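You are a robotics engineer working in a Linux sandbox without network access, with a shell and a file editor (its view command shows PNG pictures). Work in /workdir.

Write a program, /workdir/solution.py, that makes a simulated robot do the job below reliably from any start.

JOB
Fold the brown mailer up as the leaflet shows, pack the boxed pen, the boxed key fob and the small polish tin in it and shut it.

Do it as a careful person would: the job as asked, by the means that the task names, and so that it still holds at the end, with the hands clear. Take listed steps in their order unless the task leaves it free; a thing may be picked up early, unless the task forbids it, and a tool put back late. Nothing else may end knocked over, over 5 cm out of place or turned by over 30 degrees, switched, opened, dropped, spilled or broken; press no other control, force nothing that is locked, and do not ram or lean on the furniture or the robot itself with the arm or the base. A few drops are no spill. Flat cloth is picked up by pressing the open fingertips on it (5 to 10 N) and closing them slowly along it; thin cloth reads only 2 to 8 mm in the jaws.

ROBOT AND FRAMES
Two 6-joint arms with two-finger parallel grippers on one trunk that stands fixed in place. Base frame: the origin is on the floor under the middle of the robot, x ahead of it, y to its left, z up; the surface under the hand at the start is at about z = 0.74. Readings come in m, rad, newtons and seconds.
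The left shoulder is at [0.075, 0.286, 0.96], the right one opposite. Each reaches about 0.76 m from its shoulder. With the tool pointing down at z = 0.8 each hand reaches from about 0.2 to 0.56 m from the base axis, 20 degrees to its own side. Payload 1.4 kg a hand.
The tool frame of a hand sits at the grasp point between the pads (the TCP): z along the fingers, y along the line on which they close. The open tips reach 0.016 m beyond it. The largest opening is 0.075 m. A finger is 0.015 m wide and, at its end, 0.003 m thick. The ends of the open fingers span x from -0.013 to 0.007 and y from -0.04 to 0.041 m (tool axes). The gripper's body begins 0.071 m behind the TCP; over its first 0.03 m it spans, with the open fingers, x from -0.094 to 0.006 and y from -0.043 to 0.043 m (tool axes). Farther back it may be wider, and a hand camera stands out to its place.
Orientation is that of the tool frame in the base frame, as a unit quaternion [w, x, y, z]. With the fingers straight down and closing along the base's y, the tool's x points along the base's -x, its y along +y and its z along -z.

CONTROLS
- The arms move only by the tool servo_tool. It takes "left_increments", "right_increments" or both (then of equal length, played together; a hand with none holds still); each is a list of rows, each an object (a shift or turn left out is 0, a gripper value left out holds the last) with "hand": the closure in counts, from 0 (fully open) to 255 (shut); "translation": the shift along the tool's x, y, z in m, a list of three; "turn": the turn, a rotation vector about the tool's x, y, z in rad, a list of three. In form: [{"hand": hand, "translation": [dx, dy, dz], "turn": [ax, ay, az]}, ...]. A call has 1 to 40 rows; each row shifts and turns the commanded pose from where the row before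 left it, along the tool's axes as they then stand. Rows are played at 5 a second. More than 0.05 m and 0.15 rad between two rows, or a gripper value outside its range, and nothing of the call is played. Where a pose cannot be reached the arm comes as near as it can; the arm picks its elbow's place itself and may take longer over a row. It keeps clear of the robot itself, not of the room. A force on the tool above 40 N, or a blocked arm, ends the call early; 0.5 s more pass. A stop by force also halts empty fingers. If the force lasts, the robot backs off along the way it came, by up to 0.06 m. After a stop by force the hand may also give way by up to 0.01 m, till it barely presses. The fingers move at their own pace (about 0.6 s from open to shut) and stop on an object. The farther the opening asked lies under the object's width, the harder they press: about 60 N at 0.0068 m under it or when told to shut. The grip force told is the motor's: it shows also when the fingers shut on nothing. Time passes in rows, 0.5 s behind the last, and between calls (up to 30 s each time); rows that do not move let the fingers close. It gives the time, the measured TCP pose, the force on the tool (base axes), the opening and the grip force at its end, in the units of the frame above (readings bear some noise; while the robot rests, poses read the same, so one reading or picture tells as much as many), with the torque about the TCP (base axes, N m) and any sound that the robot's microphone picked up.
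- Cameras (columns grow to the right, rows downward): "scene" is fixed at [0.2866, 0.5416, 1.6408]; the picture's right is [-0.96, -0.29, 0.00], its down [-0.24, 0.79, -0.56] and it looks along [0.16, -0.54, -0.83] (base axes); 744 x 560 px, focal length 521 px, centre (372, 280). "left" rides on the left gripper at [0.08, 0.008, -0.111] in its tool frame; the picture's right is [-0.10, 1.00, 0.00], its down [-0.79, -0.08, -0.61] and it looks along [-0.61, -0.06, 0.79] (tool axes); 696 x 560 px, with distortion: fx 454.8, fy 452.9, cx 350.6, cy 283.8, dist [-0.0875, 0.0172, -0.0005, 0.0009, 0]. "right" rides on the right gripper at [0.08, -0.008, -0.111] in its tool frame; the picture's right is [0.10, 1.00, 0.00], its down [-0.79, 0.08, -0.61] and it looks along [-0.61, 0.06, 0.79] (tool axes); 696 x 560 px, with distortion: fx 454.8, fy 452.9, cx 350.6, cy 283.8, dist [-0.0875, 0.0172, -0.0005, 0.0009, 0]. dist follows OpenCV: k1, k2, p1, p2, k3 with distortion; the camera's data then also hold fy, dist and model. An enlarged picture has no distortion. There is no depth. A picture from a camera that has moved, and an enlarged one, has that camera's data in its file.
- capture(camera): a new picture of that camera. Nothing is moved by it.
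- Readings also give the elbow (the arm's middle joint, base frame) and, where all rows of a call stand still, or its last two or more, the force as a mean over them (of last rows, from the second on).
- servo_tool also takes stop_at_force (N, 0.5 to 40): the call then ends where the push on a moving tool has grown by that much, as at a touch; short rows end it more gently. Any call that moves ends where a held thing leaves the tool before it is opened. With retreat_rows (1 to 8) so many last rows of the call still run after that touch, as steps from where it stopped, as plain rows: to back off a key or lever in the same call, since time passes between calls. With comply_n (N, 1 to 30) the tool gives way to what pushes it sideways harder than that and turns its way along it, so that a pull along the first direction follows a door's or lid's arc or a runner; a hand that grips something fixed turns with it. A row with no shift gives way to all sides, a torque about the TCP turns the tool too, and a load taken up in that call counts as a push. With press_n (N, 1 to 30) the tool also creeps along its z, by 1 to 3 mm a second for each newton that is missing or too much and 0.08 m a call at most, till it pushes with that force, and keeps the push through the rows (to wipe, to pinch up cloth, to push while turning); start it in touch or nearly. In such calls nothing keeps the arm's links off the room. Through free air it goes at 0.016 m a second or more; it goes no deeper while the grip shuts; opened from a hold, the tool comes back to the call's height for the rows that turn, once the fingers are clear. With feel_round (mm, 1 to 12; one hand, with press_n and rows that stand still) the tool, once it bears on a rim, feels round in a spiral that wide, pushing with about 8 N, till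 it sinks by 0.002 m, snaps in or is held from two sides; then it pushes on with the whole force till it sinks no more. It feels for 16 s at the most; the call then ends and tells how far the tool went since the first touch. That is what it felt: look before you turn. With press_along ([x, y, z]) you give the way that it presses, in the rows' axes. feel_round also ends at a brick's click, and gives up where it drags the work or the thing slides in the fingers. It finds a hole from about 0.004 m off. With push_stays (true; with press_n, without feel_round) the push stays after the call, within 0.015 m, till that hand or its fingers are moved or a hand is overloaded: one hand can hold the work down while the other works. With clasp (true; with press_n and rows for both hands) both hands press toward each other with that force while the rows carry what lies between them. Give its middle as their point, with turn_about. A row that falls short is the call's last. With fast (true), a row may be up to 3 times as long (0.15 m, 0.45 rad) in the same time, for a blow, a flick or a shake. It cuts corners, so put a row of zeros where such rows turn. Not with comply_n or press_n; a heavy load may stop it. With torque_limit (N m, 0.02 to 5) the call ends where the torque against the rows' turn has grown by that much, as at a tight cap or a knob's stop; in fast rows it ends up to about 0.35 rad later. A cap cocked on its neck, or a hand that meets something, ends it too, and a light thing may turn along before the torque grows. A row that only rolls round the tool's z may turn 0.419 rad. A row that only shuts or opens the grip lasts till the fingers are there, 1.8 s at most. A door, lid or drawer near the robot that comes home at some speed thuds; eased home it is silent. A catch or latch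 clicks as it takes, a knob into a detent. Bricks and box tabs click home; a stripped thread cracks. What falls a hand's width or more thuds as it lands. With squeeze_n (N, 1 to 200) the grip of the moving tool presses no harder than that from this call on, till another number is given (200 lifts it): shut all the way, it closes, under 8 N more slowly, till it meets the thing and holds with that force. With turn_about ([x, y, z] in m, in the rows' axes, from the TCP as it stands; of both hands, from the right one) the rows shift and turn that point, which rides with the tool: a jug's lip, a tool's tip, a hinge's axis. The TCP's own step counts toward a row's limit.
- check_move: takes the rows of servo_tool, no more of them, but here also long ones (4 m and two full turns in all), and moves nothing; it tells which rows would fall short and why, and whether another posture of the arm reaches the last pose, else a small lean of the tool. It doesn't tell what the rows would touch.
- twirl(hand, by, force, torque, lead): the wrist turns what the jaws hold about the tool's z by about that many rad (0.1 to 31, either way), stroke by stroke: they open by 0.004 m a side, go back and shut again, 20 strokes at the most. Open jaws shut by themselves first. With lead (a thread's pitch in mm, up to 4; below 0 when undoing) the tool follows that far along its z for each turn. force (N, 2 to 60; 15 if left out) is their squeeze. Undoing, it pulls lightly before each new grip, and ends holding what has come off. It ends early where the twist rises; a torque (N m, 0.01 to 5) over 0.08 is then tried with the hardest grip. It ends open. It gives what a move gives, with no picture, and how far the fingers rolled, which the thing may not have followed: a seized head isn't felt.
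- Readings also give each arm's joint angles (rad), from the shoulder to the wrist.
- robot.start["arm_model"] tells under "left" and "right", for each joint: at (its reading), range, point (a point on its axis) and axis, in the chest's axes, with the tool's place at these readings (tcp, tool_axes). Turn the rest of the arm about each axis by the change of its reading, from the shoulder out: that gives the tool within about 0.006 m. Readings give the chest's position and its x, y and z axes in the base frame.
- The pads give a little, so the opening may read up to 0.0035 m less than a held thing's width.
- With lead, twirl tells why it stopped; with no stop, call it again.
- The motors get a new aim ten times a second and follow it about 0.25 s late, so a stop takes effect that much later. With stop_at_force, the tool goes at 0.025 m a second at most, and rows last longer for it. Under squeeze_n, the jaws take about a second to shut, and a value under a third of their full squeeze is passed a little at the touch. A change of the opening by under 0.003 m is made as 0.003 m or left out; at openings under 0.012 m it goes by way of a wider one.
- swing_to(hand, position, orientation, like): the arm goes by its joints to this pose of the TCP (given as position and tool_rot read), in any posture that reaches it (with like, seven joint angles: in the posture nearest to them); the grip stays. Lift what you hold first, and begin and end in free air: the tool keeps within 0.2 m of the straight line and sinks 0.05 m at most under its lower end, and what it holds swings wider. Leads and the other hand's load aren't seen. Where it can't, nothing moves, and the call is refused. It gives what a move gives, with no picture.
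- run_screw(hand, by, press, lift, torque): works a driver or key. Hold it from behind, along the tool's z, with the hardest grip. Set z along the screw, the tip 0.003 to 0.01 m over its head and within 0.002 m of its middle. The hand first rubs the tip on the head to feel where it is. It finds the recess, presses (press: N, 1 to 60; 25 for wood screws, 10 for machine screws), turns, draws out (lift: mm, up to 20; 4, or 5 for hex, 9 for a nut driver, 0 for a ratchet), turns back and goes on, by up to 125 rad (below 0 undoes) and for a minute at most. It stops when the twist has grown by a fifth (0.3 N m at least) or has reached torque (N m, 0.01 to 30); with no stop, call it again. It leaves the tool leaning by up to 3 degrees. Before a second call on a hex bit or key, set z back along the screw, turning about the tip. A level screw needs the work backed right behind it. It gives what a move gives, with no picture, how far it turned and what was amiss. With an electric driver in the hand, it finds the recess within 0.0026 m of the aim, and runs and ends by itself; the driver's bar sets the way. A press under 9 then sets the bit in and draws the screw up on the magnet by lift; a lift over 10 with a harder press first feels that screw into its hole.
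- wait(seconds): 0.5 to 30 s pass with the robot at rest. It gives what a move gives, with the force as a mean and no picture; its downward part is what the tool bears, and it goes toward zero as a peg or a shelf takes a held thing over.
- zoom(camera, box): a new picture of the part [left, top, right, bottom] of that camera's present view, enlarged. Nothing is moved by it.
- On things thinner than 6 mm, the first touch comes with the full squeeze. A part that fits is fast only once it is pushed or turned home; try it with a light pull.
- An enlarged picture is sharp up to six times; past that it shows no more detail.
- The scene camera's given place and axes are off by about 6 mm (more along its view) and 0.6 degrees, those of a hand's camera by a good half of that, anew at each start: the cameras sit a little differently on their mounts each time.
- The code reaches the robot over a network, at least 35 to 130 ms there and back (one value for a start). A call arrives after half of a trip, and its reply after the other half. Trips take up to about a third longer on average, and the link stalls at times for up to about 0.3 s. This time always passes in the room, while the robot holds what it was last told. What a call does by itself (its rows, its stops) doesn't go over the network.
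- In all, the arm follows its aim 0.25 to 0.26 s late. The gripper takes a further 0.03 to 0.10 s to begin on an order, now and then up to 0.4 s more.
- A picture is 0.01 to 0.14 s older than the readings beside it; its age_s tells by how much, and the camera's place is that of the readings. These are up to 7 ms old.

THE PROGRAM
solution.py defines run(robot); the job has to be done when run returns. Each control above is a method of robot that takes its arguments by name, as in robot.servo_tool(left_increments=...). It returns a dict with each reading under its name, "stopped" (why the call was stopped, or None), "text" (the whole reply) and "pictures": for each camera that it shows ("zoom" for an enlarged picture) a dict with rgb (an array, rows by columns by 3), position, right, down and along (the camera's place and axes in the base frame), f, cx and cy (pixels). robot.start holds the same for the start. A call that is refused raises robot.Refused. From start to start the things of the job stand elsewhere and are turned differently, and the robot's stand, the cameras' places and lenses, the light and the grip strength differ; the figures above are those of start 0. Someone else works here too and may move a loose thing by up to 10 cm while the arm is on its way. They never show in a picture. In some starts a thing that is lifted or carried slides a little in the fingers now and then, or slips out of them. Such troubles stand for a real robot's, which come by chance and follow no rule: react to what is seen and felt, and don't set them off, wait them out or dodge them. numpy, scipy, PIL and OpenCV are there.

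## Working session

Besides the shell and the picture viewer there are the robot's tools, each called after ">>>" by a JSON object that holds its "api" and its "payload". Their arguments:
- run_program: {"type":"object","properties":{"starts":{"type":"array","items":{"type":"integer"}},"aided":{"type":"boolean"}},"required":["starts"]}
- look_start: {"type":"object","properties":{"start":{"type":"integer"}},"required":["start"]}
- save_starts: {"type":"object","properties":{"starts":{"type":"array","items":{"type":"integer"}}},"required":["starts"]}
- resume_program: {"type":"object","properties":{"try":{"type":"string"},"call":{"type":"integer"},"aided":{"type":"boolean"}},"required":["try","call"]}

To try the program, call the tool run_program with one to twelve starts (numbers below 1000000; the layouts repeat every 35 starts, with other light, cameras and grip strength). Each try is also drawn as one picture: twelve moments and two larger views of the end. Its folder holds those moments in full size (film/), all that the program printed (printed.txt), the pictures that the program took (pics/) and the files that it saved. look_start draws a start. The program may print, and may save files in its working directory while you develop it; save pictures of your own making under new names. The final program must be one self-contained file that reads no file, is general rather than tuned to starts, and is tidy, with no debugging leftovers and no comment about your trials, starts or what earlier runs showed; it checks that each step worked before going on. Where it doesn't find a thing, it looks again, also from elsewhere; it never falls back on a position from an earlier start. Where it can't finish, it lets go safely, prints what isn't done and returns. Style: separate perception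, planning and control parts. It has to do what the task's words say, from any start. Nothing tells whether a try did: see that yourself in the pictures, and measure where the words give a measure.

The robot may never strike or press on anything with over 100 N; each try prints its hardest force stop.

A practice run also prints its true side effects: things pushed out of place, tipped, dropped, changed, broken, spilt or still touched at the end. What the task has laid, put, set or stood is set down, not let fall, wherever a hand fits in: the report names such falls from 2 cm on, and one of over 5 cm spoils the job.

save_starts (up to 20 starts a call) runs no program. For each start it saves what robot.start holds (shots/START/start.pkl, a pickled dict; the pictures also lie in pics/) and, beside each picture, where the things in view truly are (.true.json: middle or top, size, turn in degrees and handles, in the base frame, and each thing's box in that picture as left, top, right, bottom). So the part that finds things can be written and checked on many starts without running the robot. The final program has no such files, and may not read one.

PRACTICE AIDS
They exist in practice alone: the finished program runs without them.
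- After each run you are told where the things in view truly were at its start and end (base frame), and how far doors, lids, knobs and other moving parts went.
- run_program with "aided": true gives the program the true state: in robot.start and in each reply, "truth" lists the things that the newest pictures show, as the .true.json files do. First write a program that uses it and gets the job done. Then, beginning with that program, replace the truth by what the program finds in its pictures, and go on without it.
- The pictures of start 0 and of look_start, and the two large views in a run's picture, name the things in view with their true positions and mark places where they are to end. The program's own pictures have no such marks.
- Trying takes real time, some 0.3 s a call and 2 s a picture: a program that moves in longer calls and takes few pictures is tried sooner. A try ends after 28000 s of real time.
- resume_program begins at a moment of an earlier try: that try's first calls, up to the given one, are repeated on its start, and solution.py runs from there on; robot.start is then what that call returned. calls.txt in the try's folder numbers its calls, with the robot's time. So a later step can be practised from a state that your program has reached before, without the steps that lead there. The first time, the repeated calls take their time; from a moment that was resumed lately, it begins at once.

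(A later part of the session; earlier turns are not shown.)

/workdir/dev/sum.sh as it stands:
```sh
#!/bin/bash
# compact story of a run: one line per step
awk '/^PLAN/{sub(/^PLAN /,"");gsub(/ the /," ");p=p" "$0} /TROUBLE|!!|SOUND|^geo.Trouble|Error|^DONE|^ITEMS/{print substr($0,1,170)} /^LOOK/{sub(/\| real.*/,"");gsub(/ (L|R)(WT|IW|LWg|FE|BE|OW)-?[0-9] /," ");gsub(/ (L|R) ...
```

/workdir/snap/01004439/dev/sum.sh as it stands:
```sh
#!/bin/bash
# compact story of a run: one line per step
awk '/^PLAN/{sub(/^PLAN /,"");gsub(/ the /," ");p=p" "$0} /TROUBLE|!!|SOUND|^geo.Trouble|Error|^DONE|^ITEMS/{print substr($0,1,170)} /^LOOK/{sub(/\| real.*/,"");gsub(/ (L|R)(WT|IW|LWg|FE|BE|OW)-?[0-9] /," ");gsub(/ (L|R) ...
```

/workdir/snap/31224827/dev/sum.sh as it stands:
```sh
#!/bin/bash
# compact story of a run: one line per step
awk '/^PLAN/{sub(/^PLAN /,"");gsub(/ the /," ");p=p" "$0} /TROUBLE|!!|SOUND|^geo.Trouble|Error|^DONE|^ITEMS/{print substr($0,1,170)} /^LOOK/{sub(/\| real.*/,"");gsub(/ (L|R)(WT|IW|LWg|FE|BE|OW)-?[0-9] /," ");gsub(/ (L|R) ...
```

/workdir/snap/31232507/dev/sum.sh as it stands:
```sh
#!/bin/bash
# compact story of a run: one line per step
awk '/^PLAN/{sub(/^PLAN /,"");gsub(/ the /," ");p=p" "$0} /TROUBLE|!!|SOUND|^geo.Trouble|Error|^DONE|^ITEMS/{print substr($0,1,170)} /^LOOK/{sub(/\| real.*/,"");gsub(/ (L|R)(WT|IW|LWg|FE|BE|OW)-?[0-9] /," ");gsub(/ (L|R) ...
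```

>>> {"api": "run_program", "payload": {"starts": [17,9,0,5,11,2], "aided": true}}

```text
start 17: the program ran to its end; ended at 1434 s after 728 calls; force stops 0; side effects: none; picture: runs/095_start17/film.png
truly, at the start (base frame, m): brown mailer middle [0.341, 0.09, 0.741], turned -69.0 degrees; boxed pen middle [0.413, -0.265, 0.766], turned -139.0 degrees; brown mailer inside top [0.345, 0.092, 0.743], turned -69.0 degrees; boxed key fob middle [0.37, -0.329, 0.766], turned -139.0 degrees; small polish tin middle [0.29, -0.226, 0.766], turned -139.0 degrees; brown mailer front wall middle [0.251, 0.055, 0.741], turned to 0.0 degrees (shut 90.0, open 0.0); order board middle [0.365, -0.267, 0.749], turned -139.0 degrees; brown mailer right front ear middle [0.299, -0.064, 0.741], turned to -0.0 degrees (shut 90.0, open 0.0); brown mailer right outer wall middle [0.392, -0.039, 0.741], turned to 0.0 degrees (shut 90.0, open 0.0); brown mailer left front ear middle [0.206, 0.174, 0.741], turned to -0.0 degrees (shut 90.0, open 0.0); brown mailer right inner wall middle [0.42, -0.111, 0.741], turned to 0.0 degrees (shut 90.0, open 0.0); brown mailer right wall top middle [0.406, -0.076, 0.741], turned to 0.0 degrees (shut 90.0, open 0.0); brown mailer back wall middle [0.432, 0.125, 0.741], turned to -0.0 degrees (shut 90.0, open 0.0); brown mailer left outer wall middle [0.291, 0.219, 0.741], turned to 0.0 degrees (shut 90.0, open 0.0); brown mailer right back ear middle [0.477, 0.006, 0.741], turned to 0.0 degrees (shut 90.0, open 0.0); brown mailer left wall top middle [0.276, 0.256, 0.741], turned to 0.0 degrees (shut 90.0, open 0.0)
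truly, at the end (base frame, m): brown mailer middle [0.425, 0.17, 0.741], turned -85.0 degrees; boxed pen middle [0.413, -0.265, 0.766], turned -139.0 degrees; brown mailer inside top [0.429, 0.17, 0.743], turned -85.0 degrees; small polish tin middle [0.29, -0.226, 0.766], turned -139.0 degrees; brown mailer tuck flap middle [0.474, 0.174, 0.963], turned to -0.5 degrees (shut 90.0, open 0.0); brown mailer right lid wing middle [0.494, 0.057, 0.872], turned to -0.1 degrees (shut 90.0, open 0.0); brown mailer lid middle [0.484, 0.175, 0.872], turned to 8.9 degrees (shut 90.0, open 0.0); brown mailer left lid wing middle [0.472, 0.293, 0.872], turned to 1.3 degrees (shut 90.0, open 0.0); brown mailer front wall middle [0.363, 0.164, 0.777], turned to 88.3 degrees (shut 90.0, open 0.0); brown mailer right wall top middle [0.434, 0.07, 0.813], turned to 82.2 degrees (shut 90.0, open 0.0); brown mailer left front ear middle [0.381, 0.269, 0.777], turned to 83.9 degrees (shut 90.0, open 0.0); brown mailer left inner wall middle [0.408, 0.349, 0.822], turned to 2.6 degrees (shut 90.0, open 0.0); brown mailer right front ear middle [0.399, 0.067, 0.777], turned to 89.5 degrees (shut 90.0, open 0.0); brown mailer left wall top middle [0.41, 0.328, 0.79], turned to 15.2 degrees (shut 90.0, open 0.0); brown mailer right outer wall middle [0.434, 0.066, 0.777], turned to 89.6 degrees (shut 90.0, open 0.0); brown mailer right inner wall middle [0.434, 0.074, 0.778], turned to 97.1 degrees (shut 90.0, open 0.0)
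truly, parts that move: brown mailer front wall turns from 90 (shut) to 0 (open) degrees: 0 at the start, 0 to 144 on the way, 88.3 at the end; brown mailer right front ear turns from 90 (shut) to 0 (open) degrees: -0 at the start, -14 to 157.7 on the way, 89.5 at the end; brown mailer right outer wall turns from 90 (shut) to 0 (open) degrees: 0 at the start, 0 to 90.4 on the way, 89.6 at the end; brown mailer left front ear turns from 90 (shut) to 0 (open) degrees: -0 at the start, -13.9 to 155.2 on the way, 83.9 at the end; brown mailer right inner wall turns from 90 (shut) to 0 (open) degrees: 0 at the start, 0 to 124 on the way, 97.1 at the end; brown mailer right wall top turns from 90 (shut) to 0 (open) degrees: 0 at the start, 0 to 82.2 on the way, 82.2 at the end; brown mailer back wall turns from 90 (shut) to 0 (open) degrees: -0 at the start, -0 to 92.2 on the way, 87 at the end; brown mailer left outer wall turns from 90 (shut) to 0 (open) degrees: 0 at the start, 0 to 89.1 on the way, 40.1 at the end
EXC Trouble('could not roll the right inner wall over; the arms find no way')

start 9: the program ran to its end; ended at 1918 s after 954 calls; force stops 0; side effects: none; picture: runs/095_start9/film.png
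truly, at the start (base frame, m): brown mailer middle [0.389, 0.125, 0.741], turned -63.0 degrees; boxed pen middle [0.5, -0.327, 0.766], turned 58.0 degrees; brown mailer inside top [0.392, 0.127, 0.743], turned -63.0 degrees; boxed key fob middle [0.523, -0.254, 0.766], turned 58.0 degrees; small polish tin middle [0.629, -0.329, 0.766], turned 58.0 degrees; brown mailer front wall middle [0.303, 0.081, 0.741], turned to 0.0 degrees (shut 90.0, open 0.0); brown mailer left front ear middle [0.245, 0.195, 0.741], turned to -0.0 degrees (shut 90.0, open 0.0); brown mailer right front ear middle [0.362, -0.032, 0.741], turned to -0.0 degrees (shut 90.0, open 0.0); brown mailer left outer wall middle [0.325, 0.249, 0.741], turned to 0.0 degrees (shut 90.0, open 0.0); brown mailer right outer wall middle [0.452, 0.002, 0.741], turned to 0.0 degrees (shut 90.0, open 0.0); brown mailer left wall top middle [0.307, 0.283, 0.741], turned to 0.0 degrees (shut 90.0, open 0.0); brown mailer right wall top middle [0.47, -0.033, 0.741], turned to 0.0 degrees (shut 90.0, open 0.0); brown mailer back wall middle [0.475, 0.17, 0.741], turned to -0.0 degrees (shut 90.0, open 0.0); brown mailer left inner wall middle [0.29, 0.317, 0.741], turned to 0.0 degrees (shut 90.0, open 0.0); brown mailer left back ear middle [0.415, 0.282, 0.741], turned to 0.0 degrees (shut 90.0, open 0.0); brown mailer right inner wall middle [0.488, -0.067, 0.741], turned to 0.0 degrees (shut 90.0, open 0.0)
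truly, at the end (base frame, m): brown mailer middle [0.439, 0.171, 0.741], turned -85.0 degrees; boxed pen middle [0.5, -0.327, 0.766], turned 58.0 degrees; brown mailer inside top [0.443, 0.171, 0.743], turned -85.0 degrees; boxed key fob middle [0.523, -0.254, 0.766], turned 58.0 degrees; small polish tin middle [0.629, -0.329, 0.766], turned 58.0 degrees; brown mailer tuck flap middle [0.536, 0.179, 0.961], turned to -0.0 degrees (shut 90.0, open 0.0); brown mailer left inner wall middle [0.423, 0.35, 0.823], turned to 3.1 degrees (shut 90.0, open 0.0); brown mailer left lid wing middle [0.515, 0.296, 0.87], turned to 1.3 degrees (shut 90.0, open 0.0); brown mailer left front ear middle [0.388, 0.27, 0.781], turned to 83.1 degrees (shut 90.0, open 0.0); brown mailer left wall top middle [0.425, 0.33, 0.79], turned to 15.1 degrees (shut 90.0, open 0.0); brown mailer lid middle [0.526, 0.178, 0.869], turned to 9.5 degrees (shut 90.0, open 0.0); brown mailer front wall middle [0.37, 0.165, 0.776], turned to 78.1 degrees (shut 90.0, open 0.0); brown mailer left outer wall middle [0.428, 0.301, 0.765], turned to 40.2 degrees (shut 90.0, open 0.0); brown mailer left back ear middle [0.474, 0.279, 0.782], turned to 80.2 degrees (shut 90.0, open 0.0); brown mailer right lid wing middle [0.536, 0.06, 0.87], turned to -0.0 degrees (shut 90.0, open 0.0); brown mailer back wall middle [0.51, 0.177, 0.776], turned to 74.1 degrees (shut 90.0, open 0.0)
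truly, parts that move: brown mailer front wall turns from 90 (shut) to 0 (open) degrees: 0 at the start, 0 to 143.5 on the way, 78.1 at the end; brown mailer left front ear turns from 90 (shut) to 0 (open) degrees: -0 at the start, -12.9 to 160.1 on the way, 83.1 at the end; brown mailer right front ear turns from 90 (shut) to 0 (open) degrees: -0 at the start, -12.9 to 155.5 on the way, 82.3 at the end; brown mailer left outer wall turns from 90 (shut) to 0 (open) degrees: 0 at the start, 0 to 88.7 on the way, 40.2 at the end; brown mailer right outer wall turns from 90 (shut) to 0 (open) degrees: 0 at the start, 0 to 90.4 on the way, 11.3 at the end; brown mailer left wall top turns from 90 (shut) to 0 (open) degrees: 0 at the start, 0 to 36.8 on the way, 15.1 at the end; brown mailer right wall top turns from 90 (shut) to 0 (open) degrees: 0 at the start, -0.1 to 64.3 on the way, 33 at the end; brown mailer back wall turns from 90 (shut) to 0 (open) degrees: -0 at the start, -0 to 92.2 on the way, 74.1 at the end
EXC Trouble('could not roll the right inner wall over; the right inner wall is stuck')

start 0: the program ran to its end; ended at 2106 s after 1157 calls; force stops 1, the hardest at 40 N; side effects: none; picture: runs/095_start0/film.png
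truly, at the start (base frame, m): brown mailer middle [0.336, 0.153, 0.741], turned -107.0 degrees; boxed pen middle [0.417, -0.327, 0.766], turned 64.0 degrees; brown mailer inside top [0.34, 0.152, 0.743], turned -107.0 degrees; boxed key fob middle [0.432, -0.252, 0.766], turned 64.0 degrees; small polish tin middle [0.545, -0.316, 0.766], turned 64.0 degrees; brown mailer right front ear middle [0.208, 0.058, 0.741], turned to -0.0 degrees (shut 90.0, open 0.0); brown mailer right outer wall middle [0.296, 0.02, 0.741], turned to 0.0 degrees (shut 90.0, open 0.0); brown mailer right wall top middle [0.285, -0.017, 0.741], turned to 0.0 degrees (shut 90.0, open 0.0); brown mailer front wall middle [0.244, 0.181, 0.741], turned to 0.0 degrees (shut 90.0, open 0.0); brown mailer right inner wall middle [0.274, -0.054, 0.741], turned to 0.0 degrees (shut 90.0, open 0.0); brown mailer right back ear middle [0.391, 0.003, 0.741], turned to 0.0 degrees (shut 90.0, open 0.0); brown mailer back wall middle [0.429, 0.125, 0.741], turned to -0.0 degrees (shut 90.0, open 0.0); brown mailer left front ear middle [0.281, 0.303, 0.741], turned to -0.0 degrees (shut 90.0, open 0.0); brown mailer right lid wing middle [0.487, -0.016, 0.741], turned to 0.0 degrees (shut 90.0, open 0.0); brown mailer left outer wall middle [0.376, 0.286, 0.741], turned to 0.0 degrees (shut 90.0, open 0.0); brown mailer lid middle [0.521, 0.098, 0.741], turned to -0.0 degrees (shut 90.0, open 0.0)
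truly, at the end (base frame, m): brown mailer middle [0.439, 0.187, 0.741], turned -77.0 degrees; boxed pen middle [0.417, -0.327, 0.766], turned 64.0 degrees; brown mailer inside top [0.443, 0.188, 0.743], turned -77.0 degrees; boxed key fob middle [0.432, -0.252, 0.766], turned 64.0 degrees; small polish tin middle [0.545, -0.316, 0.766], turned 64.0 degrees; brown mailer right lid wing middle [0.551, 0.091, 0.87], turned to 0.0 degrees (shut 90.0, open 0.0); brown mailer front wall middle [0.371, 0.171, 0.776], turned to 76.9 degrees (shut 90.0, open 0.0); brown mailer tuck flap middle [0.533, 0.209, 0.961], turned to -0.0 degrees (shut 90.0, open 0.0); brown mailer right inner wall middle [0.473, 0.037, 0.794], turned to 72.7 degrees (shut 90.0, open 0.0); brown mailer left front ear middle [0.374, 0.278, 0.781], turned to 83.1 degrees (shut 90.0, open 0.0); brown mailer right front ear middle [0.421, 0.076, 0.781], turned to 81.2 degrees (shut 90.0, open 0.0); brown mailer lid middle [0.524, 0.207, 0.869], turned to 10.1 degrees (shut 90.0, open 0.0); brown mailer right wall top middle [0.478, 0.018, 0.764], turned to 40.3 degrees (shut 90.0, open 0.0); brown mailer right back ear middle [0.505, 0.097, 0.782], turned to 83.6 degrees (shut 90.0, open 0.0); brown mailer left inner wall middle [0.398, 0.364, 0.821], turned to 2.5 degrees (shut 90.0, open 0.0); brown mailer left lid wing middle [0.496, 0.322, 0.87], turned to 1.2 degrees (shut 90.0, open 0.0)
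truly, parts that move: brown mailer right front ear turns from 90 (shut) to 0 (open) degrees: -0 at the start, -6.9 to 156.5 on the way, 81.2 at the end; brown mailer right outer wall turns from 90 (shut) to 0 (open) degrees: 0 at the start, 0 to 90.4 on the way, 15.6 at the end; brown mailer right wall top turns from 90 (shut) to 0 (open) degrees: 0 at the start, -0.1 to 70 on the way, 40.3 at the end; brown mailer front wall turns from 90 (shut) to 0 (open) degrees: 0 at the start, 0 to 140.4 on the way, 76.9 at the end; brown mailer right inner wall turns from 90 (shut) to 0 (open) degrees: 0 at the start, -1.6 to 123.6 on the way, 72.7 at the end; brown mailer right back ear turns from 90 (shut) to 0 (open) degrees: 0 at the start, -8.9 to 154.9 on the way, 83.6 at the end; brown mailer back wall turns from 90 (shut) to 0 (open) degrees: -0 at the start, -0 to 102.4 on the way, 73.9 at the end; brown mailer left front ear turns from 90 (shut) to 0 (open) degrees: -0 at the start, -6.8 to 157.7 on the way, 83.1 at the end
EXC Trouble('could not roll the right inner wall over')

start 5: the program ran to its end; ended at 1881 s after 1002 calls; force stops 0; side effects: none; picture: runs/095_start5/film.png
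truly, at the start (base frame, m): brown mailer middle [0.372, 0.098, 0.741], turned -78.0 degrees; boxed pen middle [0.541, -0.26, 0.766], turned -114.0 degrees; brown mailer inside top [0.376, 0.099, 0.743], turned -78.0 degrees; boxed key fob middle [0.529, -0.336, 0.766], turned -114.0 degrees; small polish tin middle [0.413, -0.277, 0.766], turned -114.0 degrees; brown mailer front wall middle [0.278, 0.078, 0.741], turned to 0.0 degrees (shut 90.0, open 0.0); brown mailer right front ear middle [0.306, -0.047, 0.741], turned to -0.0 degrees (shut 90.0, open 0.0); brown mailer left front ear middle [0.251, 0.202, 0.741], turned to -0.0 degrees (shut 90.0, open 0.0); brown mailer right outer wall middle [0.402, -0.037, 0.741], turned to 0.0 degrees (shut 90.0, open 0.0); brown mailer right wall top middle [0.41, -0.075, 0.741], turned to 0.0 degrees (shut 90.0, open 0.0); brown mailer left outer wall middle [0.342, 0.234, 0.741], turned to 0.0 degrees (shut 90.0, open 0.0); brown mailer back wall middle [0.467, 0.119, 0.741], turned to -0.0 degrees (shut 90.0, open 0.0); brown mailer right inner wall middle [0.418, -0.113, 0.741], turned to 0.0 degrees (shut 90.0, open 0.0); brown mailer left wall top middle [0.334, 0.272, 0.741], turned to 0.0 degrees (shut 90.0, open 0.0); brown mailer right back ear middle [0.493, -0.006, 0.741], turned to 0.0 degrees (shut 90.0, open 0.0); brown mailer left back ear middle [0.438, 0.243, 0.741], turned to 0.0 degrees (shut 90.0, open 0.0)
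truly, at the end (base frame, m): brown mailer middle [0.431, 0.167, 0.741], turned -83.0 degrees; boxed pen middle [0.541, -0.26, 0.766], turned -114.0 degrees; brown mailer inside top [0.435, 0.167, 0.743], turned -83.0 degrees; boxed key fob middle [0.529, -0.336, 0.766], turned -114.0 degrees; small polish tin middle [0.413, -0.277, 0.766], turned -114.0 degrees; brown mailer right lid wing middle [0.527, 0.059, 0.871], turned to 0.0 degrees (shut 90.0, open 0.0); brown mailer tuck flap middle [0.521, 0.178, 0.962], turned to -0.0 degrees (shut 90.0, open 0.0); brown mailer right inner wall middle [0.45, 0.002, 0.793], turned to 68.6 degrees (shut 90.0, open 0.0); brown mailer lid middle [0.513, 0.177, 0.87], turned to 8.5 degrees (shut 90.0, open 0.0); brown mailer front wall middle [0.362, 0.159, 0.776], turned to 78.0 degrees (shut 90.0, open 0.0); brown mailer left front ear middle [0.377, 0.264, 0.781], turned to 83.0 degrees (shut 90.0, open 0.0); brown mailer left lid wing middle [0.499, 0.294, 0.871], turned to 1.4 degrees (shut 90.0, open 0.0); brown mailer right front ear middle [0.402, 0.058, 0.781], turned to 81.2 degrees (shut 90.0, open 0.0); brown mailer right back ear middle [0.486, 0.068, 0.781], turned to 81.4 degrees (shut 90.0, open 0.0); brown mailer right wall top middle [0.452, -0.008, 0.758], turned to 30.1 degrees (shut 90.0, open 0.0); brown mailer left inner wall middle [0.409, 0.349, 0.819], turned to 2.4 degrees (shut 90.0, open 0.0)
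truly, parts that move: brown mailer front wall turns from 90 (shut) to 0 (open) degrees: 0 at the start, 0 to 144 on the way, 78 at the end; brown mailer right front ear turns from 90 (shut) to 0 (open) degrees: -0 at the start, -13.8 to 156.1 on the way, 81.2 at the end; brown mailer left front ear turns from 90 (shut) to 0 (open) degrees: -0 at the start, -13.8 to 160.4 on the way, 83 at the end; brown mailer right outer wall turns from 90 (shut) to 0 (open) degrees: 0 at the start, 0 to 90.3 on the way, 11.2 at the end; brown mailer right wall top turns from 90 (shut) to 0 (open) degrees: 0 at the start, 0 to 61.9 on the way, 30.1 at the end; brown mailer left outer wall turns from 90 (shut) to 0 (open) degrees: 0 at the start, 0 to 89.2 on the way, 38.1 at the end; brown mailer back wall turns from 90 (shut) to 0 (open) degrees: -0 at the start, -0 to 92.2 on the way, 76.6 at the end; brown mailer right inner wall turns from 90 (shut) to 0 (open) degrees: 0 at the start, 0 to 119.6 on the way, 68.6 at the end
EXC Trouble('could not roll the right inner wall over; stopped in row 2 (right hand): the held thing left the tool; the commanded pose is now the measured one')

start 11: the program ran to its end; ended at 1957 s after 1035 calls; force stops 0; side effects: none; picture: runs/095_start11/film.png
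truly, at the start (base frame, m): brown mailer middle [0.365, 0.245, 0.741], turned -98.0 degrees; boxed pen middle [0.378, -0.173, 0.766], turned 64.0 degrees; brown mailer inside top [0.369, 0.245, 0.743], turned -98.0 degrees; boxed key fob middle [0.393, -0.098, 0.766], turned 64.0 degrees; small polish tin middle [0.506, -0.161, 0.766], turned 64.0 degrees; brown mailer back wall middle [0.461, 0.231, 0.741], turned to -0.0 degrees (shut 90.0, open 0.0); brown mailer right outer wall middle [0.345, 0.108, 0.741], turned to 0.0 degrees (shut 90.0, open 0.0); brown mailer front wall middle [0.269, 0.259, 0.741], turned to 0.0 degrees (shut 90.0, open 0.0); brown mailer right back ear middle [0.441, 0.105, 0.741], turned to 0.0 degrees (shut 90.0, open 0.0); brown mailer right wall top middle [0.339, 0.069, 0.741], turned to 0.0 degrees (shut 90.0, open 0.0); brown mailer right front ear middle [0.252, 0.133, 0.741], turned to -0.0 degrees (shut 90.0, open 0.0); order board middle [0.421, -0.153, 0.749], turned 64.0 degrees; brown mailer left outer wall middle [0.385, 0.383, 0.741], turned to 0.0 degrees (shut 90.0, open 0.0); brown mailer right inner wall middle [0.334, 0.032, 0.741], turned to 0.0 degrees (shut 90.0, open 0.0); brown mailer lid middle [0.555, 0.217, 0.741], turned to -0.0 degrees (shut 90.0, open 0.0); brown mailer left back ear middle [0.478, 0.358, 0.741], turned to 0.0 degrees (shut 90.0, open 0.0)
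truly, at the end (base frame, m): brown mailer middle [0.43, 0.246, 0.741], turned -81.0 degrees; boxed pen middle [0.378, -0.173, 0.766], turned 64.0 degrees; brown mailer inside top [0.434, 0.247, 0.743], turned -81.0 degrees; boxed key fob middle [0.393, -0.098, 0.766], turned 64.0 degrees; small polish tin middle [0.506, -0.161, 0.766], turned 64.0 degrees; brown mailer right lid wing middle [0.526, 0.141, 0.871], turned to -0.0 degrees (shut 90.0, open 0.0); brown mailer right inner wall middle [0.455, 0.084, 0.781], turned to 72.4 degrees (shut 90.0, open 0.0); brown mailer tuck flap middle [0.512, 0.259, 0.963], turned to -0.4 degrees (shut 90.0, open 0.0); brown mailer front wall middle [0.362, 0.236, 0.776], turned to 78.0 degrees (shut 90.0, open 0.0); brown mailer right front ear middle [0.404, 0.128, 0.78], turned to 63.0 degrees (shut 90.0, open 0.0); brown mailer right wall top middle [0.457, 0.072, 0.747], turned to 40.2 degrees (shut 90.0, open 0.0); brown mailer lid middle [0.508, 0.259, 0.871], turned to 9.1 degrees (shut 90.0, open 0.0); brown mailer right back ear middle [0.491, 0.143, 0.78], turned to 64.1 degrees (shut 90.0, open 0.0); brown mailer left front ear middle [0.373, 0.34, 0.781], turned to 86.2 degrees (shut 90.0, open 0.0); brown mailer right outer wall middle [0.452, 0.109, 0.743], turned to 2.8 degrees (shut 90.0, open 0.0); order board middle [0.421, -0.153, 0.749], turned 64.0 degrees
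truly, parts that move: brown mailer back wall turns from 90 (shut) to 0 (open) degrees: -0 at the start, -0 to 92.2 on the way, 78.3 at the end; brown mailer right outer wall turns from 90 (shut) to 0 (open) degrees: 0 at the start, -11.1 to 90.4 on the way, 2.8 at the end; brown mailer front wall turns from 90 (shut) to 0 (open) degrees: 0 at the start, 0 to 144.2 on the way, 78 at the end; brown mailer right back ear turns from 90 (shut) to 0 (open) degrees: 0 at the start, -9.6 to 149.2 on the way, 64.1 at the end; brown mailer right wall top turns from 90 (shut) to 0 (open) degrees: 0 at the start, -0.5 to 70 on the way, 40.2 at the end; brown mailer right front ear turns from 90 (shut) to 0 (open) degrees: -0 at the start, -14.1 to 155.9 on the way, 63 at the end; brown mailer left outer wall turns from 90 (shut) to 0 (open) degrees: 0 at the start, 0 to 69.6 on the way, 23.5 at the end; brown mailer right inner wall turns from 90 (shut) to 0 (open) degrees: 0 at the start, -1.3 to 124.4 on the way, 72.4 at the end
EXC Trouble('could not roll the right inner wall over; stopped in row 1 (right hand): the arm was blocked; the commanded pose is now the measured one')

start 2: the program ran to its end; ended at 2167 s after 1170 calls; force stops 0; side effects: none; picture: runs/095_start2/film.png
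truly, at the start (base frame, m): brown mailer middle [0.329, 0.157, 0.741], turned -71.0 degrees; boxed pen middle [0.465, -0.301, 0.766], turned 163.0 degrees; brown mailer inside top [0.333, 0.158, 0.743], turned -71.0 degrees; boxed key fob middle [0.389, -0.298, 0.766], turned 163.0 degrees; small polish tin middle [0.435, -0.176, 0.766], turned 163.0 degrees; brown mailer front wall middle [0.238, 0.126, 0.741], turned to 0.0 degrees (shut 90.0, open 0.0); brown mailer right outer wall middle [0.374, 0.025, 0.741], turned to 0.0 degrees (shut 90.0, open 0.0); brown mailer right front ear middle [0.28, 0.005, 0.741], turned to -0.0 degrees (shut 90.0, open 0.0); brown mailer right wall top middle [0.387, -0.011, 0.741], turned to 0.0 degrees (shut 90.0, open 0.0); brown mailer back wall middle [0.421, 0.188, 0.741], turned to -0.0 degrees (shut 90.0, open 0.0); brown mailer right back ear middle [0.461, 0.067, 0.741], turned to 0.0 degrees (shut 90.0, open 0.0); brown mailer right inner wall middle [0.399, -0.048, 0.741], turned to 0.0 degrees (shut 90.0, open 0.0); brown mailer left front ear middle [0.198, 0.247, 0.741], turned to -0.0 degrees (shut 90.0, open 0.0); brown mailer left outer wall middle [0.284, 0.288, 0.741], turned to 0.0 degrees (shut 90.0, open 0.0); brown mailer left back ear middle [0.379, 0.309, 0.741], turned to 0.0 degrees (shut 90.0, open 0.0); brown mailer lid middle [0.512, 0.219, 0.741], turned to -0.0 degrees (shut 90.0, open 0.0)
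truly, at the end (base frame, m): brown mailer middle [0.442, 0.191, 0.741], turned -81.0 degrees; boxed pen middle [0.465, -0.301, 0.766], turned 163.0 degrees; brown mailer inside top [0.446, 0.191, 0.743], turned -81.0 degrees; boxed key fob middle [0.389, -0.298, 0.766], turned 163.0 degrees; small polish tin middle [0.435, -0.176, 0.766], turned 163.0 degrees; brown mailer right lid wing middle [0.547, 0.088, 0.87], turned to -0.0 degrees (shut 90.0, open 0.0); brown mailer tuck flap middle [0.539, 0.206, 0.961], turned to -0.1 degrees (shut 90.0, open 0.0); brown mailer right inner wall middle [0.467, 0.033, 0.79], turned to 80.3 degrees (shut 90.0, open 0.0); brown mailer right front ear middle [0.417, 0.083, 0.781], turned to 83.9 degrees (shut 90.0, open 0.0); brown mailer lid middle [0.529, 0.205, 0.869], turned to 9.2 degrees (shut 90.0, open 0.0); brown mailer right back ear middle [0.503, 0.092, 0.782], turned to 75.3 degrees (shut 90.0, open 0.0); brown mailer front wall middle [0.374, 0.18, 0.776], turned to 78.0 degrees (shut 90.0, open 0.0); brown mailer right wall top middle [0.47, 0.017, 0.758], turned to 30.1 degrees (shut 90.0, open 0.0); brown mailer right outer wall middle [0.464, 0.054, 0.748], turned to 11.3 degrees (shut 90.0, open 0.0); brown mailer left front ear middle [0.384, 0.287, 0.781], turned to 82.3 degrees (shut 90.0, open 0.0); brown mailer back wall middle [0.512, 0.202, 0.776], turned to 74.2 degrees (shut 90.0, open 0.0)
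truly, parts that move: brown mailer front wall turns from 90 (shut) to 0 (open) degrees: 0 at the start, 0 to 143.7 on the way, 78 at the end; brown mailer right outer wall turns from 90 (shut) to 0 (open) degrees: 0 at the start, 0 to 90.4 on the way, 11.3 at the end; brown mailer right front ear turns from 90 (shut) to 0 (open) degrees: -0 at the start, -13.3 to 157.7 on the way, 83.9 at the end; brown mailer right wall top turns from 90 (shut) to 0 (open) degrees: 0 at the start, 0 to 56.1 on the way, 30.1 at the end; brown mailer back wall turns from 90 (shut) to 0 (open) degrees: -0 at the start, -0 to 92.3 on the way, 74.2 at the end; brown mailer right back ear turns from 90 (shut) to 0 (open) degrees: 0 at the start, -9.2 to 147.3 on the way, 75.3 at the end; brown mailer right inner wall turns from 90 (shut) to 0 (open) degrees: 0 at the start, -1.5 to 134.3 on the way, 80.3 at the end; brown mailer left front ear turns from 90 (shut) to 0 (open) degrees: -0 at the start, -13.2 to 158.8 on the way, 82.3 at the end
EXC Trouble('could not roll the right inner wall over; stopped in row 3 (right hand): the held thing left the tool; the commanded pose is now the measured one')
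```

```bash
cd /workdir; dev/sum.sh 095_start17 | cut -c1-190; for n in 17 9; do echo == $n; awk '/PLAN roll/{c++} c==1' runs/095_start$n/log.txt | grep -v FORCE | cut -c1-150 | head -60; done
```

```text
> 39 110s sh0.97 d1 (0.331 0.100 20.8) r1 BW2 
ITEMS pen (0.399 -0.254 40.5) tin (0.275 -0.212 0.0) fob (0.354 -0.314 40.5) board (0.352 -0.252 40.5) []
 fold up back wall 1.23> 75 189s sh0.96 d1 (0.332 0.100 20.9) 
 fold up back wall 1.29> 101 244s sh0.96 d10 (0.332 0.100 20.9) r9 BW11 L-3 RIW2 
 fold up back wall 0.73> 128 309s sh0.93 d0 (0.332 0.100 20.8) BW34 
 fold up back wall -inf drag 0.00> 150 353s sh0.95 d20 (0.397 0.167 12.8) BW30 RWT-3 
 fold up back wall 0.22 drag 0.00> 174 408s sh0.94 d1 (0.408 0.175 10.5) BW30 RIW2 
 fold up back wall 0.40> 208 473s sh0.89 d4 (0.406 0.175 11.2) BW77 L10 RWT2 
 lift front wall 0.39> 245 546s sh0.90 d32 (0.420 0.178 18.0) FW41 BW63 L8 
 fold up front wall 0.58> 272 595s sh0.86 d1 (0.420 0.179 17.9) FW79 BW63 L8 LIW-2 
 fold in right back ear -inf drag 0.00> 299 668s sh0.90 d15 (0.412 0.175 3.9) FW78 BW63 L8 LIW4 
 fold in right back ear 0.35> 328 723s sh0.90 d0 (0.413 0.175 3.9) FW78 BW58 L8 RBE84 
 fold in right front ear 0.69> 357 778s sh0.93 d0 (0.412 0.175 3.9) FW61 BW58 L8 re 
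 fold up back wall 0.72> 383 832s sh0.89 d1 (0.413 0.175 3.9) FW61 BW77 L9 re 
 fold in left back ear 0.32> 412 894s sh0.93 d0 (0.413 0.175 3.8) FW61 BW55 L8 LBE84 re 
 fold in left front ear 0.46> 440 950s sh0.94 d0 (0.413 0.176 3.8) FW63 BW55 L8 le re 
 fold up back wall 0.76> 465 997s sh0.91 d1 (0.413 0.176 3.7) FW63 BW78 L10 le re 
 fold up right wall 0.90> 492 1035s sh0.89 d0 (0.413 0.176 3.7) FW63 BW78 L9 le re 
 fold up right wall 0.51> 519 1080s sh0.94 d1 (0.414 0.176 3.8) FW63 BW77 L9 le re ROW46 RWT11 
 fold up left wall 1.14> 546 1126s sh0.92 d0 (0.414 0.176 3.8) FW63 BW77 L9 le re ROW45 RWT13 
 fold up left wall 1.20> 574 1172s sh0.93 d0 (0.414 0.176 3.8) FW63 BW77 L9 le re ROW45 RWT13 
 fold up left wall 0.46> 603 1220s sh0.89 d0 (0.414 0.176 3.7) FW63 BW74 L9 le LOW44 LWT17 re ROW45 RWT10 
 fold up front wall 0.50> 626 1260s sh0.90 d1 (0.414 0.176 3.9) FW78 BW74 L9 le LOW42 LWT15 re ROW44 RWT11 
 fold up back wall 0.72> 651 1307s sh0.90 d1 (0.414 0.176 3.8) FW78 BW78 L10 le LOW41 LWT19 re ROW43 RWT15 | true LWT15 RWT10 
   !! 686 stopped stopped in row 3 (right hand): the held thing left the tool; the commanded pose is now the measured one
   SOUND 696 click, click
 roll right inner wall over 0.54> 707 1400s sh0.86 d5 (0.416 0.177 4.8) FW89 BW87 L9 le LOW40 LWT18 re ROW90 RWT72 RIW90 | true RFE90 RWT82 RIW97 
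  TROUBLE the arms find no way 707 1400s 
 roll right inner wall over -inf> 714 1413s sh0.86 d0 (0.416 0.177 4.8) FW89 BW87 L9 le LOW40 LWT19 re ROW90 RWT79 RIW84 | true RFE90 RIW97 
  TROUBLE the arms find no way 714 1413s 
 roll right inner wall over -inf> 721 1422s sh0.87 d0 (0.416 0.177 4.8) FW89 BW87 L9 le LOW40 LWT19 re ROW90 RWT39 RIW120 | true RWT82 RIW97 
  TROUBLE the arms find no way 721 1422s 
 roll right inner wall over -inf> 728 1433s sh0.86 d0 (0.416 0.177 4.8) FW89 BW87 L9 le LOW40 LWT19 RFE96 RBE101 ROW90 RWT39 RIW117 | true RFE90 RWT82 RIW97 
geo.Trouble: could not roll the right inner wall over; the arms find no way
== 17
PLAN roll the right inner wall over 0.54
    Roll right 228 z [ 7.4  0.8 -6.7] x [-6.6 -0.7 -7.4] spot [  15. -228.    0.] f0.00
    FrontClamp left 0 z [ 0.3 -2.6 -9.7] x [ 0.   9.7 -2.6] spot [-63.  65.  46.] f0.00
  confirm 654 1314s sh0.94 n331 d1
  clamped 0.0025 660 1324s [-0.7 -1.   2.3] F[-0.9  0.5 -1.9] k0.0 FW88 BW76 L9
  in 667 1335s [ 6.  -0.9  5.9] F[-0.7  0.4  0. ] k1.0 FW88 ROW46 RWT14 RIW10
  stage 66 668 1337s [3.7 6.2 6.2] F[ 0.3  0.2 -0.5] k1.0 FW88 ROW70 RWT13 RIW8
  stage 84 669 1339s [3.6 2.2 4.3] F[-1.2 -0.1  0.6] k0.5 FW88 ROW86 RWT13 RIW8
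  stage 110 670 1340s [ 3.4 -0.4  5.2] F[-1.1  0.6 -0.2] k0.5 FW88 ROW90 RWT22 RIW14
  stage 140 671 1342s [3.8 1.7 4.1] F[-1.3  0.2 -0.5] k0.7 FW88 ROW90 RWT44 RIW19
  stage 170 672 1343s [3.  3.3 2.3] F[-0.2 -0.2 -2.2] k0.9 FW88 ROW90 RWT62 RIW28
  stage 200 673 1345s [3.2 5.5 7.8] F[ 0.6 -0.2 -4.4] k1.0 FW88 BW75 ROW90 RWT52 RIW59
  stage 228 674 1347s [ 3.8  7.4 10.5] F[ 0.5 -2.4 -3.6] k1.2 FW88 ROW89 RWT43 RIW89
  settled 676 1348s [3.9 4.8 6.7] F[-0.1 -3.2 -2.8] k1.5 FW88 ROW89 RWT40 RIW97
  pinch 0.0148 682 1357s [11.3  1.9 12. ] F[ 1.1  2.3 -5.3] k1.5 FW88 BW78 ROW90 RWT49 RIW120
  pinch 0.0086 683 1361s [12.3 -0.7 11.9] F[ 1.2  2.7 -5.7] k1.5 FW88 BW80 ROW90 RWT55 RIW124
   !! 686 stopped stopped in row 3 (right hand): the held thing left the tool; the commanded pose is now the measured one
  press 10 0.0129 690 1368s [12.2  0.1 11.6] F[ -0.6  -2.8 -11.2] k1.5 FW88 BW82 ROW90 RWT55 RIW121
  press 16 0.0127 691 1370s [12.2  0.1 11.8] F[  2.3  -1.6 -17.3] k1.5 FW88 BW82 ROW90 RWT57 RIW119
  press 22 0.0126 692 1371s [11.3 -1.5  8.3] F[  2.9  -2.  -22.2] k1.5 FW88 BW82 ROW90 RWT61 RIW115
  press 28 0.0123 693 1372s [10.9 -1.4  6.3] F[  3.8  -2.3 -27.8] k1.5 FW88 BW82 ROW90 RWT65 RIW112
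  press 28 0.0123 694 1373s [10.9 -1.4  6.2] F[  3.7  -2.4 -27.7] k1.5 FW88 BW83 ROW90 RWT66 RIW110
  worked 8 0.0097 695 1376s [10.8 -2.3  4.8] F[  3.6  -1.4 -29.1] k1.5 FW88 BW83 ROW90 RWT76 RIW104
   SOUND 696 click, click
  worked 8 0.0135 696 1377s [10.2 -1.6  3.8] F[  2.1  -3.5 -28.4] k1.5 FW88 BW84 ROW90 RWT81 RIW98
LOOK 707 1400s sh0.86 n761 d5 (0.416 0.177 4.8) r0 FW89 BW87 L9 LFE84 LBE83 LOW40 LWT18 RFE84 RBE94 ROW90 RWT72 RIW90 | true RFE90 RWT82 RIW97 | real 
== 9
PLAN roll the right inner wall over 0.54
    Roll right 228 z [ 7.4  0.8 -6.7] x [-6.6 -0.7 -7.4] spot [  15. -228.    0.] f0.00
    FrontClamp left 0 z [ 0.3 -2.6 -9.7] x [ 0.   9.7 -2.6] spot [-63.  65.  46.] f0.00
  confirm 654 1368s sh0.92 n411 d1
   moved 657 mailer [7. 0. 0.] yaw-2 tilt0
  clamped 0.0024 659 1377s [5.6 0.  0.5] F[-0.1 -1.   0.7] k0.0 FW88 BW76 L10
  in 666 1388s [ 2.6 -2.9  5.2] F[ 1.2  0.9 -2.3] k1.0 FW88 BW76 ROW40 RWT15 RIW13
  stage 63 667 1390s [ 3.5  6.8 10.2] F[ 1.9  0.6 -2.4] k1.0 FW88 ROW67 RWT11 RIW9
  stage 85 668 1392s [2.7 3.3 7.8] F[ 1.   0.7 -2.1] k0.5 FW88 ROW86 RWT11 RIW9
  stage 111 669 1393s [1.5 1.5 8.9] F[ 0.5  1.  -2.4] k0.5 FW88 ROW90 RWT18 RIW15
  stage 141 670 1395s [1.7 4.5 8.3] F[ 0.9  0.8 -3.4] k0.7 FW88 ROW90 RWT37 RIW21
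  stage 171 671 1397s [-1.7  3.5  6.2] F[ 2.4  0.6 -5.4] k1.0 FW88 ROW90 RWT59 RIW25
  stage 201 672 1398s [-3.8  2.8  2.5] F[ 2.2 -0.3 -6.8] k1.2 FW88 ROW90 RWT40 RIW79
  stage 228 673 1400s [-1.1  9.9 13.1] F[ 3.3 -2.2 -6.3] k1.3 FW88 ROW90 RWT35 RIW92
  settled 675 1402s [1.9 8.4 7.8] F[ 3.5 -4.3 -7.7] k1.7 FW88 ROW89 RWT32 RIW99
  pinch 0.0290 681 1411s [10.6  9.1 17.3] F[-0.8 -0.3 -3.7] k1.7 FW88 BW76 ROW90 RWT32 RIW114
  pinch 0.0246 682 1414s [11.1  7.7 17.3] F[ 1.3  1.5 -5.4] k1.7 FW88 BW77 ROW90 RWT36 RIW115
  pinch 0.0180 683 1417s [11.3  4.7 16.6] F[ 1.6  2.  -5.9] k1.7 FW88 ROW90 RWT44 RIW118
  pinch 0.0095 684 1420s [11.9  1.4 16.4] F[ 2.1  2.6 -6.9] k1.7 FW88 ROW90 RWT52 RIW125
  press 10 0.0121 688 1426s [13.2  2.  12. ] F[ -0.8  -2.5 -13.1] k1.7 FW88 ROW90 RWT54 RIW122
  press 16 0.0114 689 1427s [13.8  2.  12.5] F[  1.5  -2.3 -17.2] k1.7 FW88 ROW90 RWT55 RIW121
  press 22 0.0110 690 1428s [12.8  1.6 11.2] F[  2.5  -2.6 -22.6] k1.7 FW88 ROW90 RWT57 RIW120
   !! 691 stopped stopped in row 3 (right hand): the arm was blocked; the commanded pose is now the measured one
  TROUBLE stopped in row 3 (right hand): the arm was blocked; the commanded pose is now the measured one 693 1433s 
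   moved 698 mailer [ 1. -5. -1.] yaw+0 tilt0
   moved 699 mailer [-13. -17.  23.] yaw-5 tilt12
   moved 700 mailer [  0.  32. -23.] yaw+3 tilt0
LOOK 704 1455s sh0.86 n715 d15 (0.431 0.160 5.2) r0 FW78 BW78 L10 LFE83 LBE80 LOW43 LWT8 LIW8 RFE92 RBE77 ROW52 RWT31 RIW76 | true LWT15 LIW3 | real 2
```

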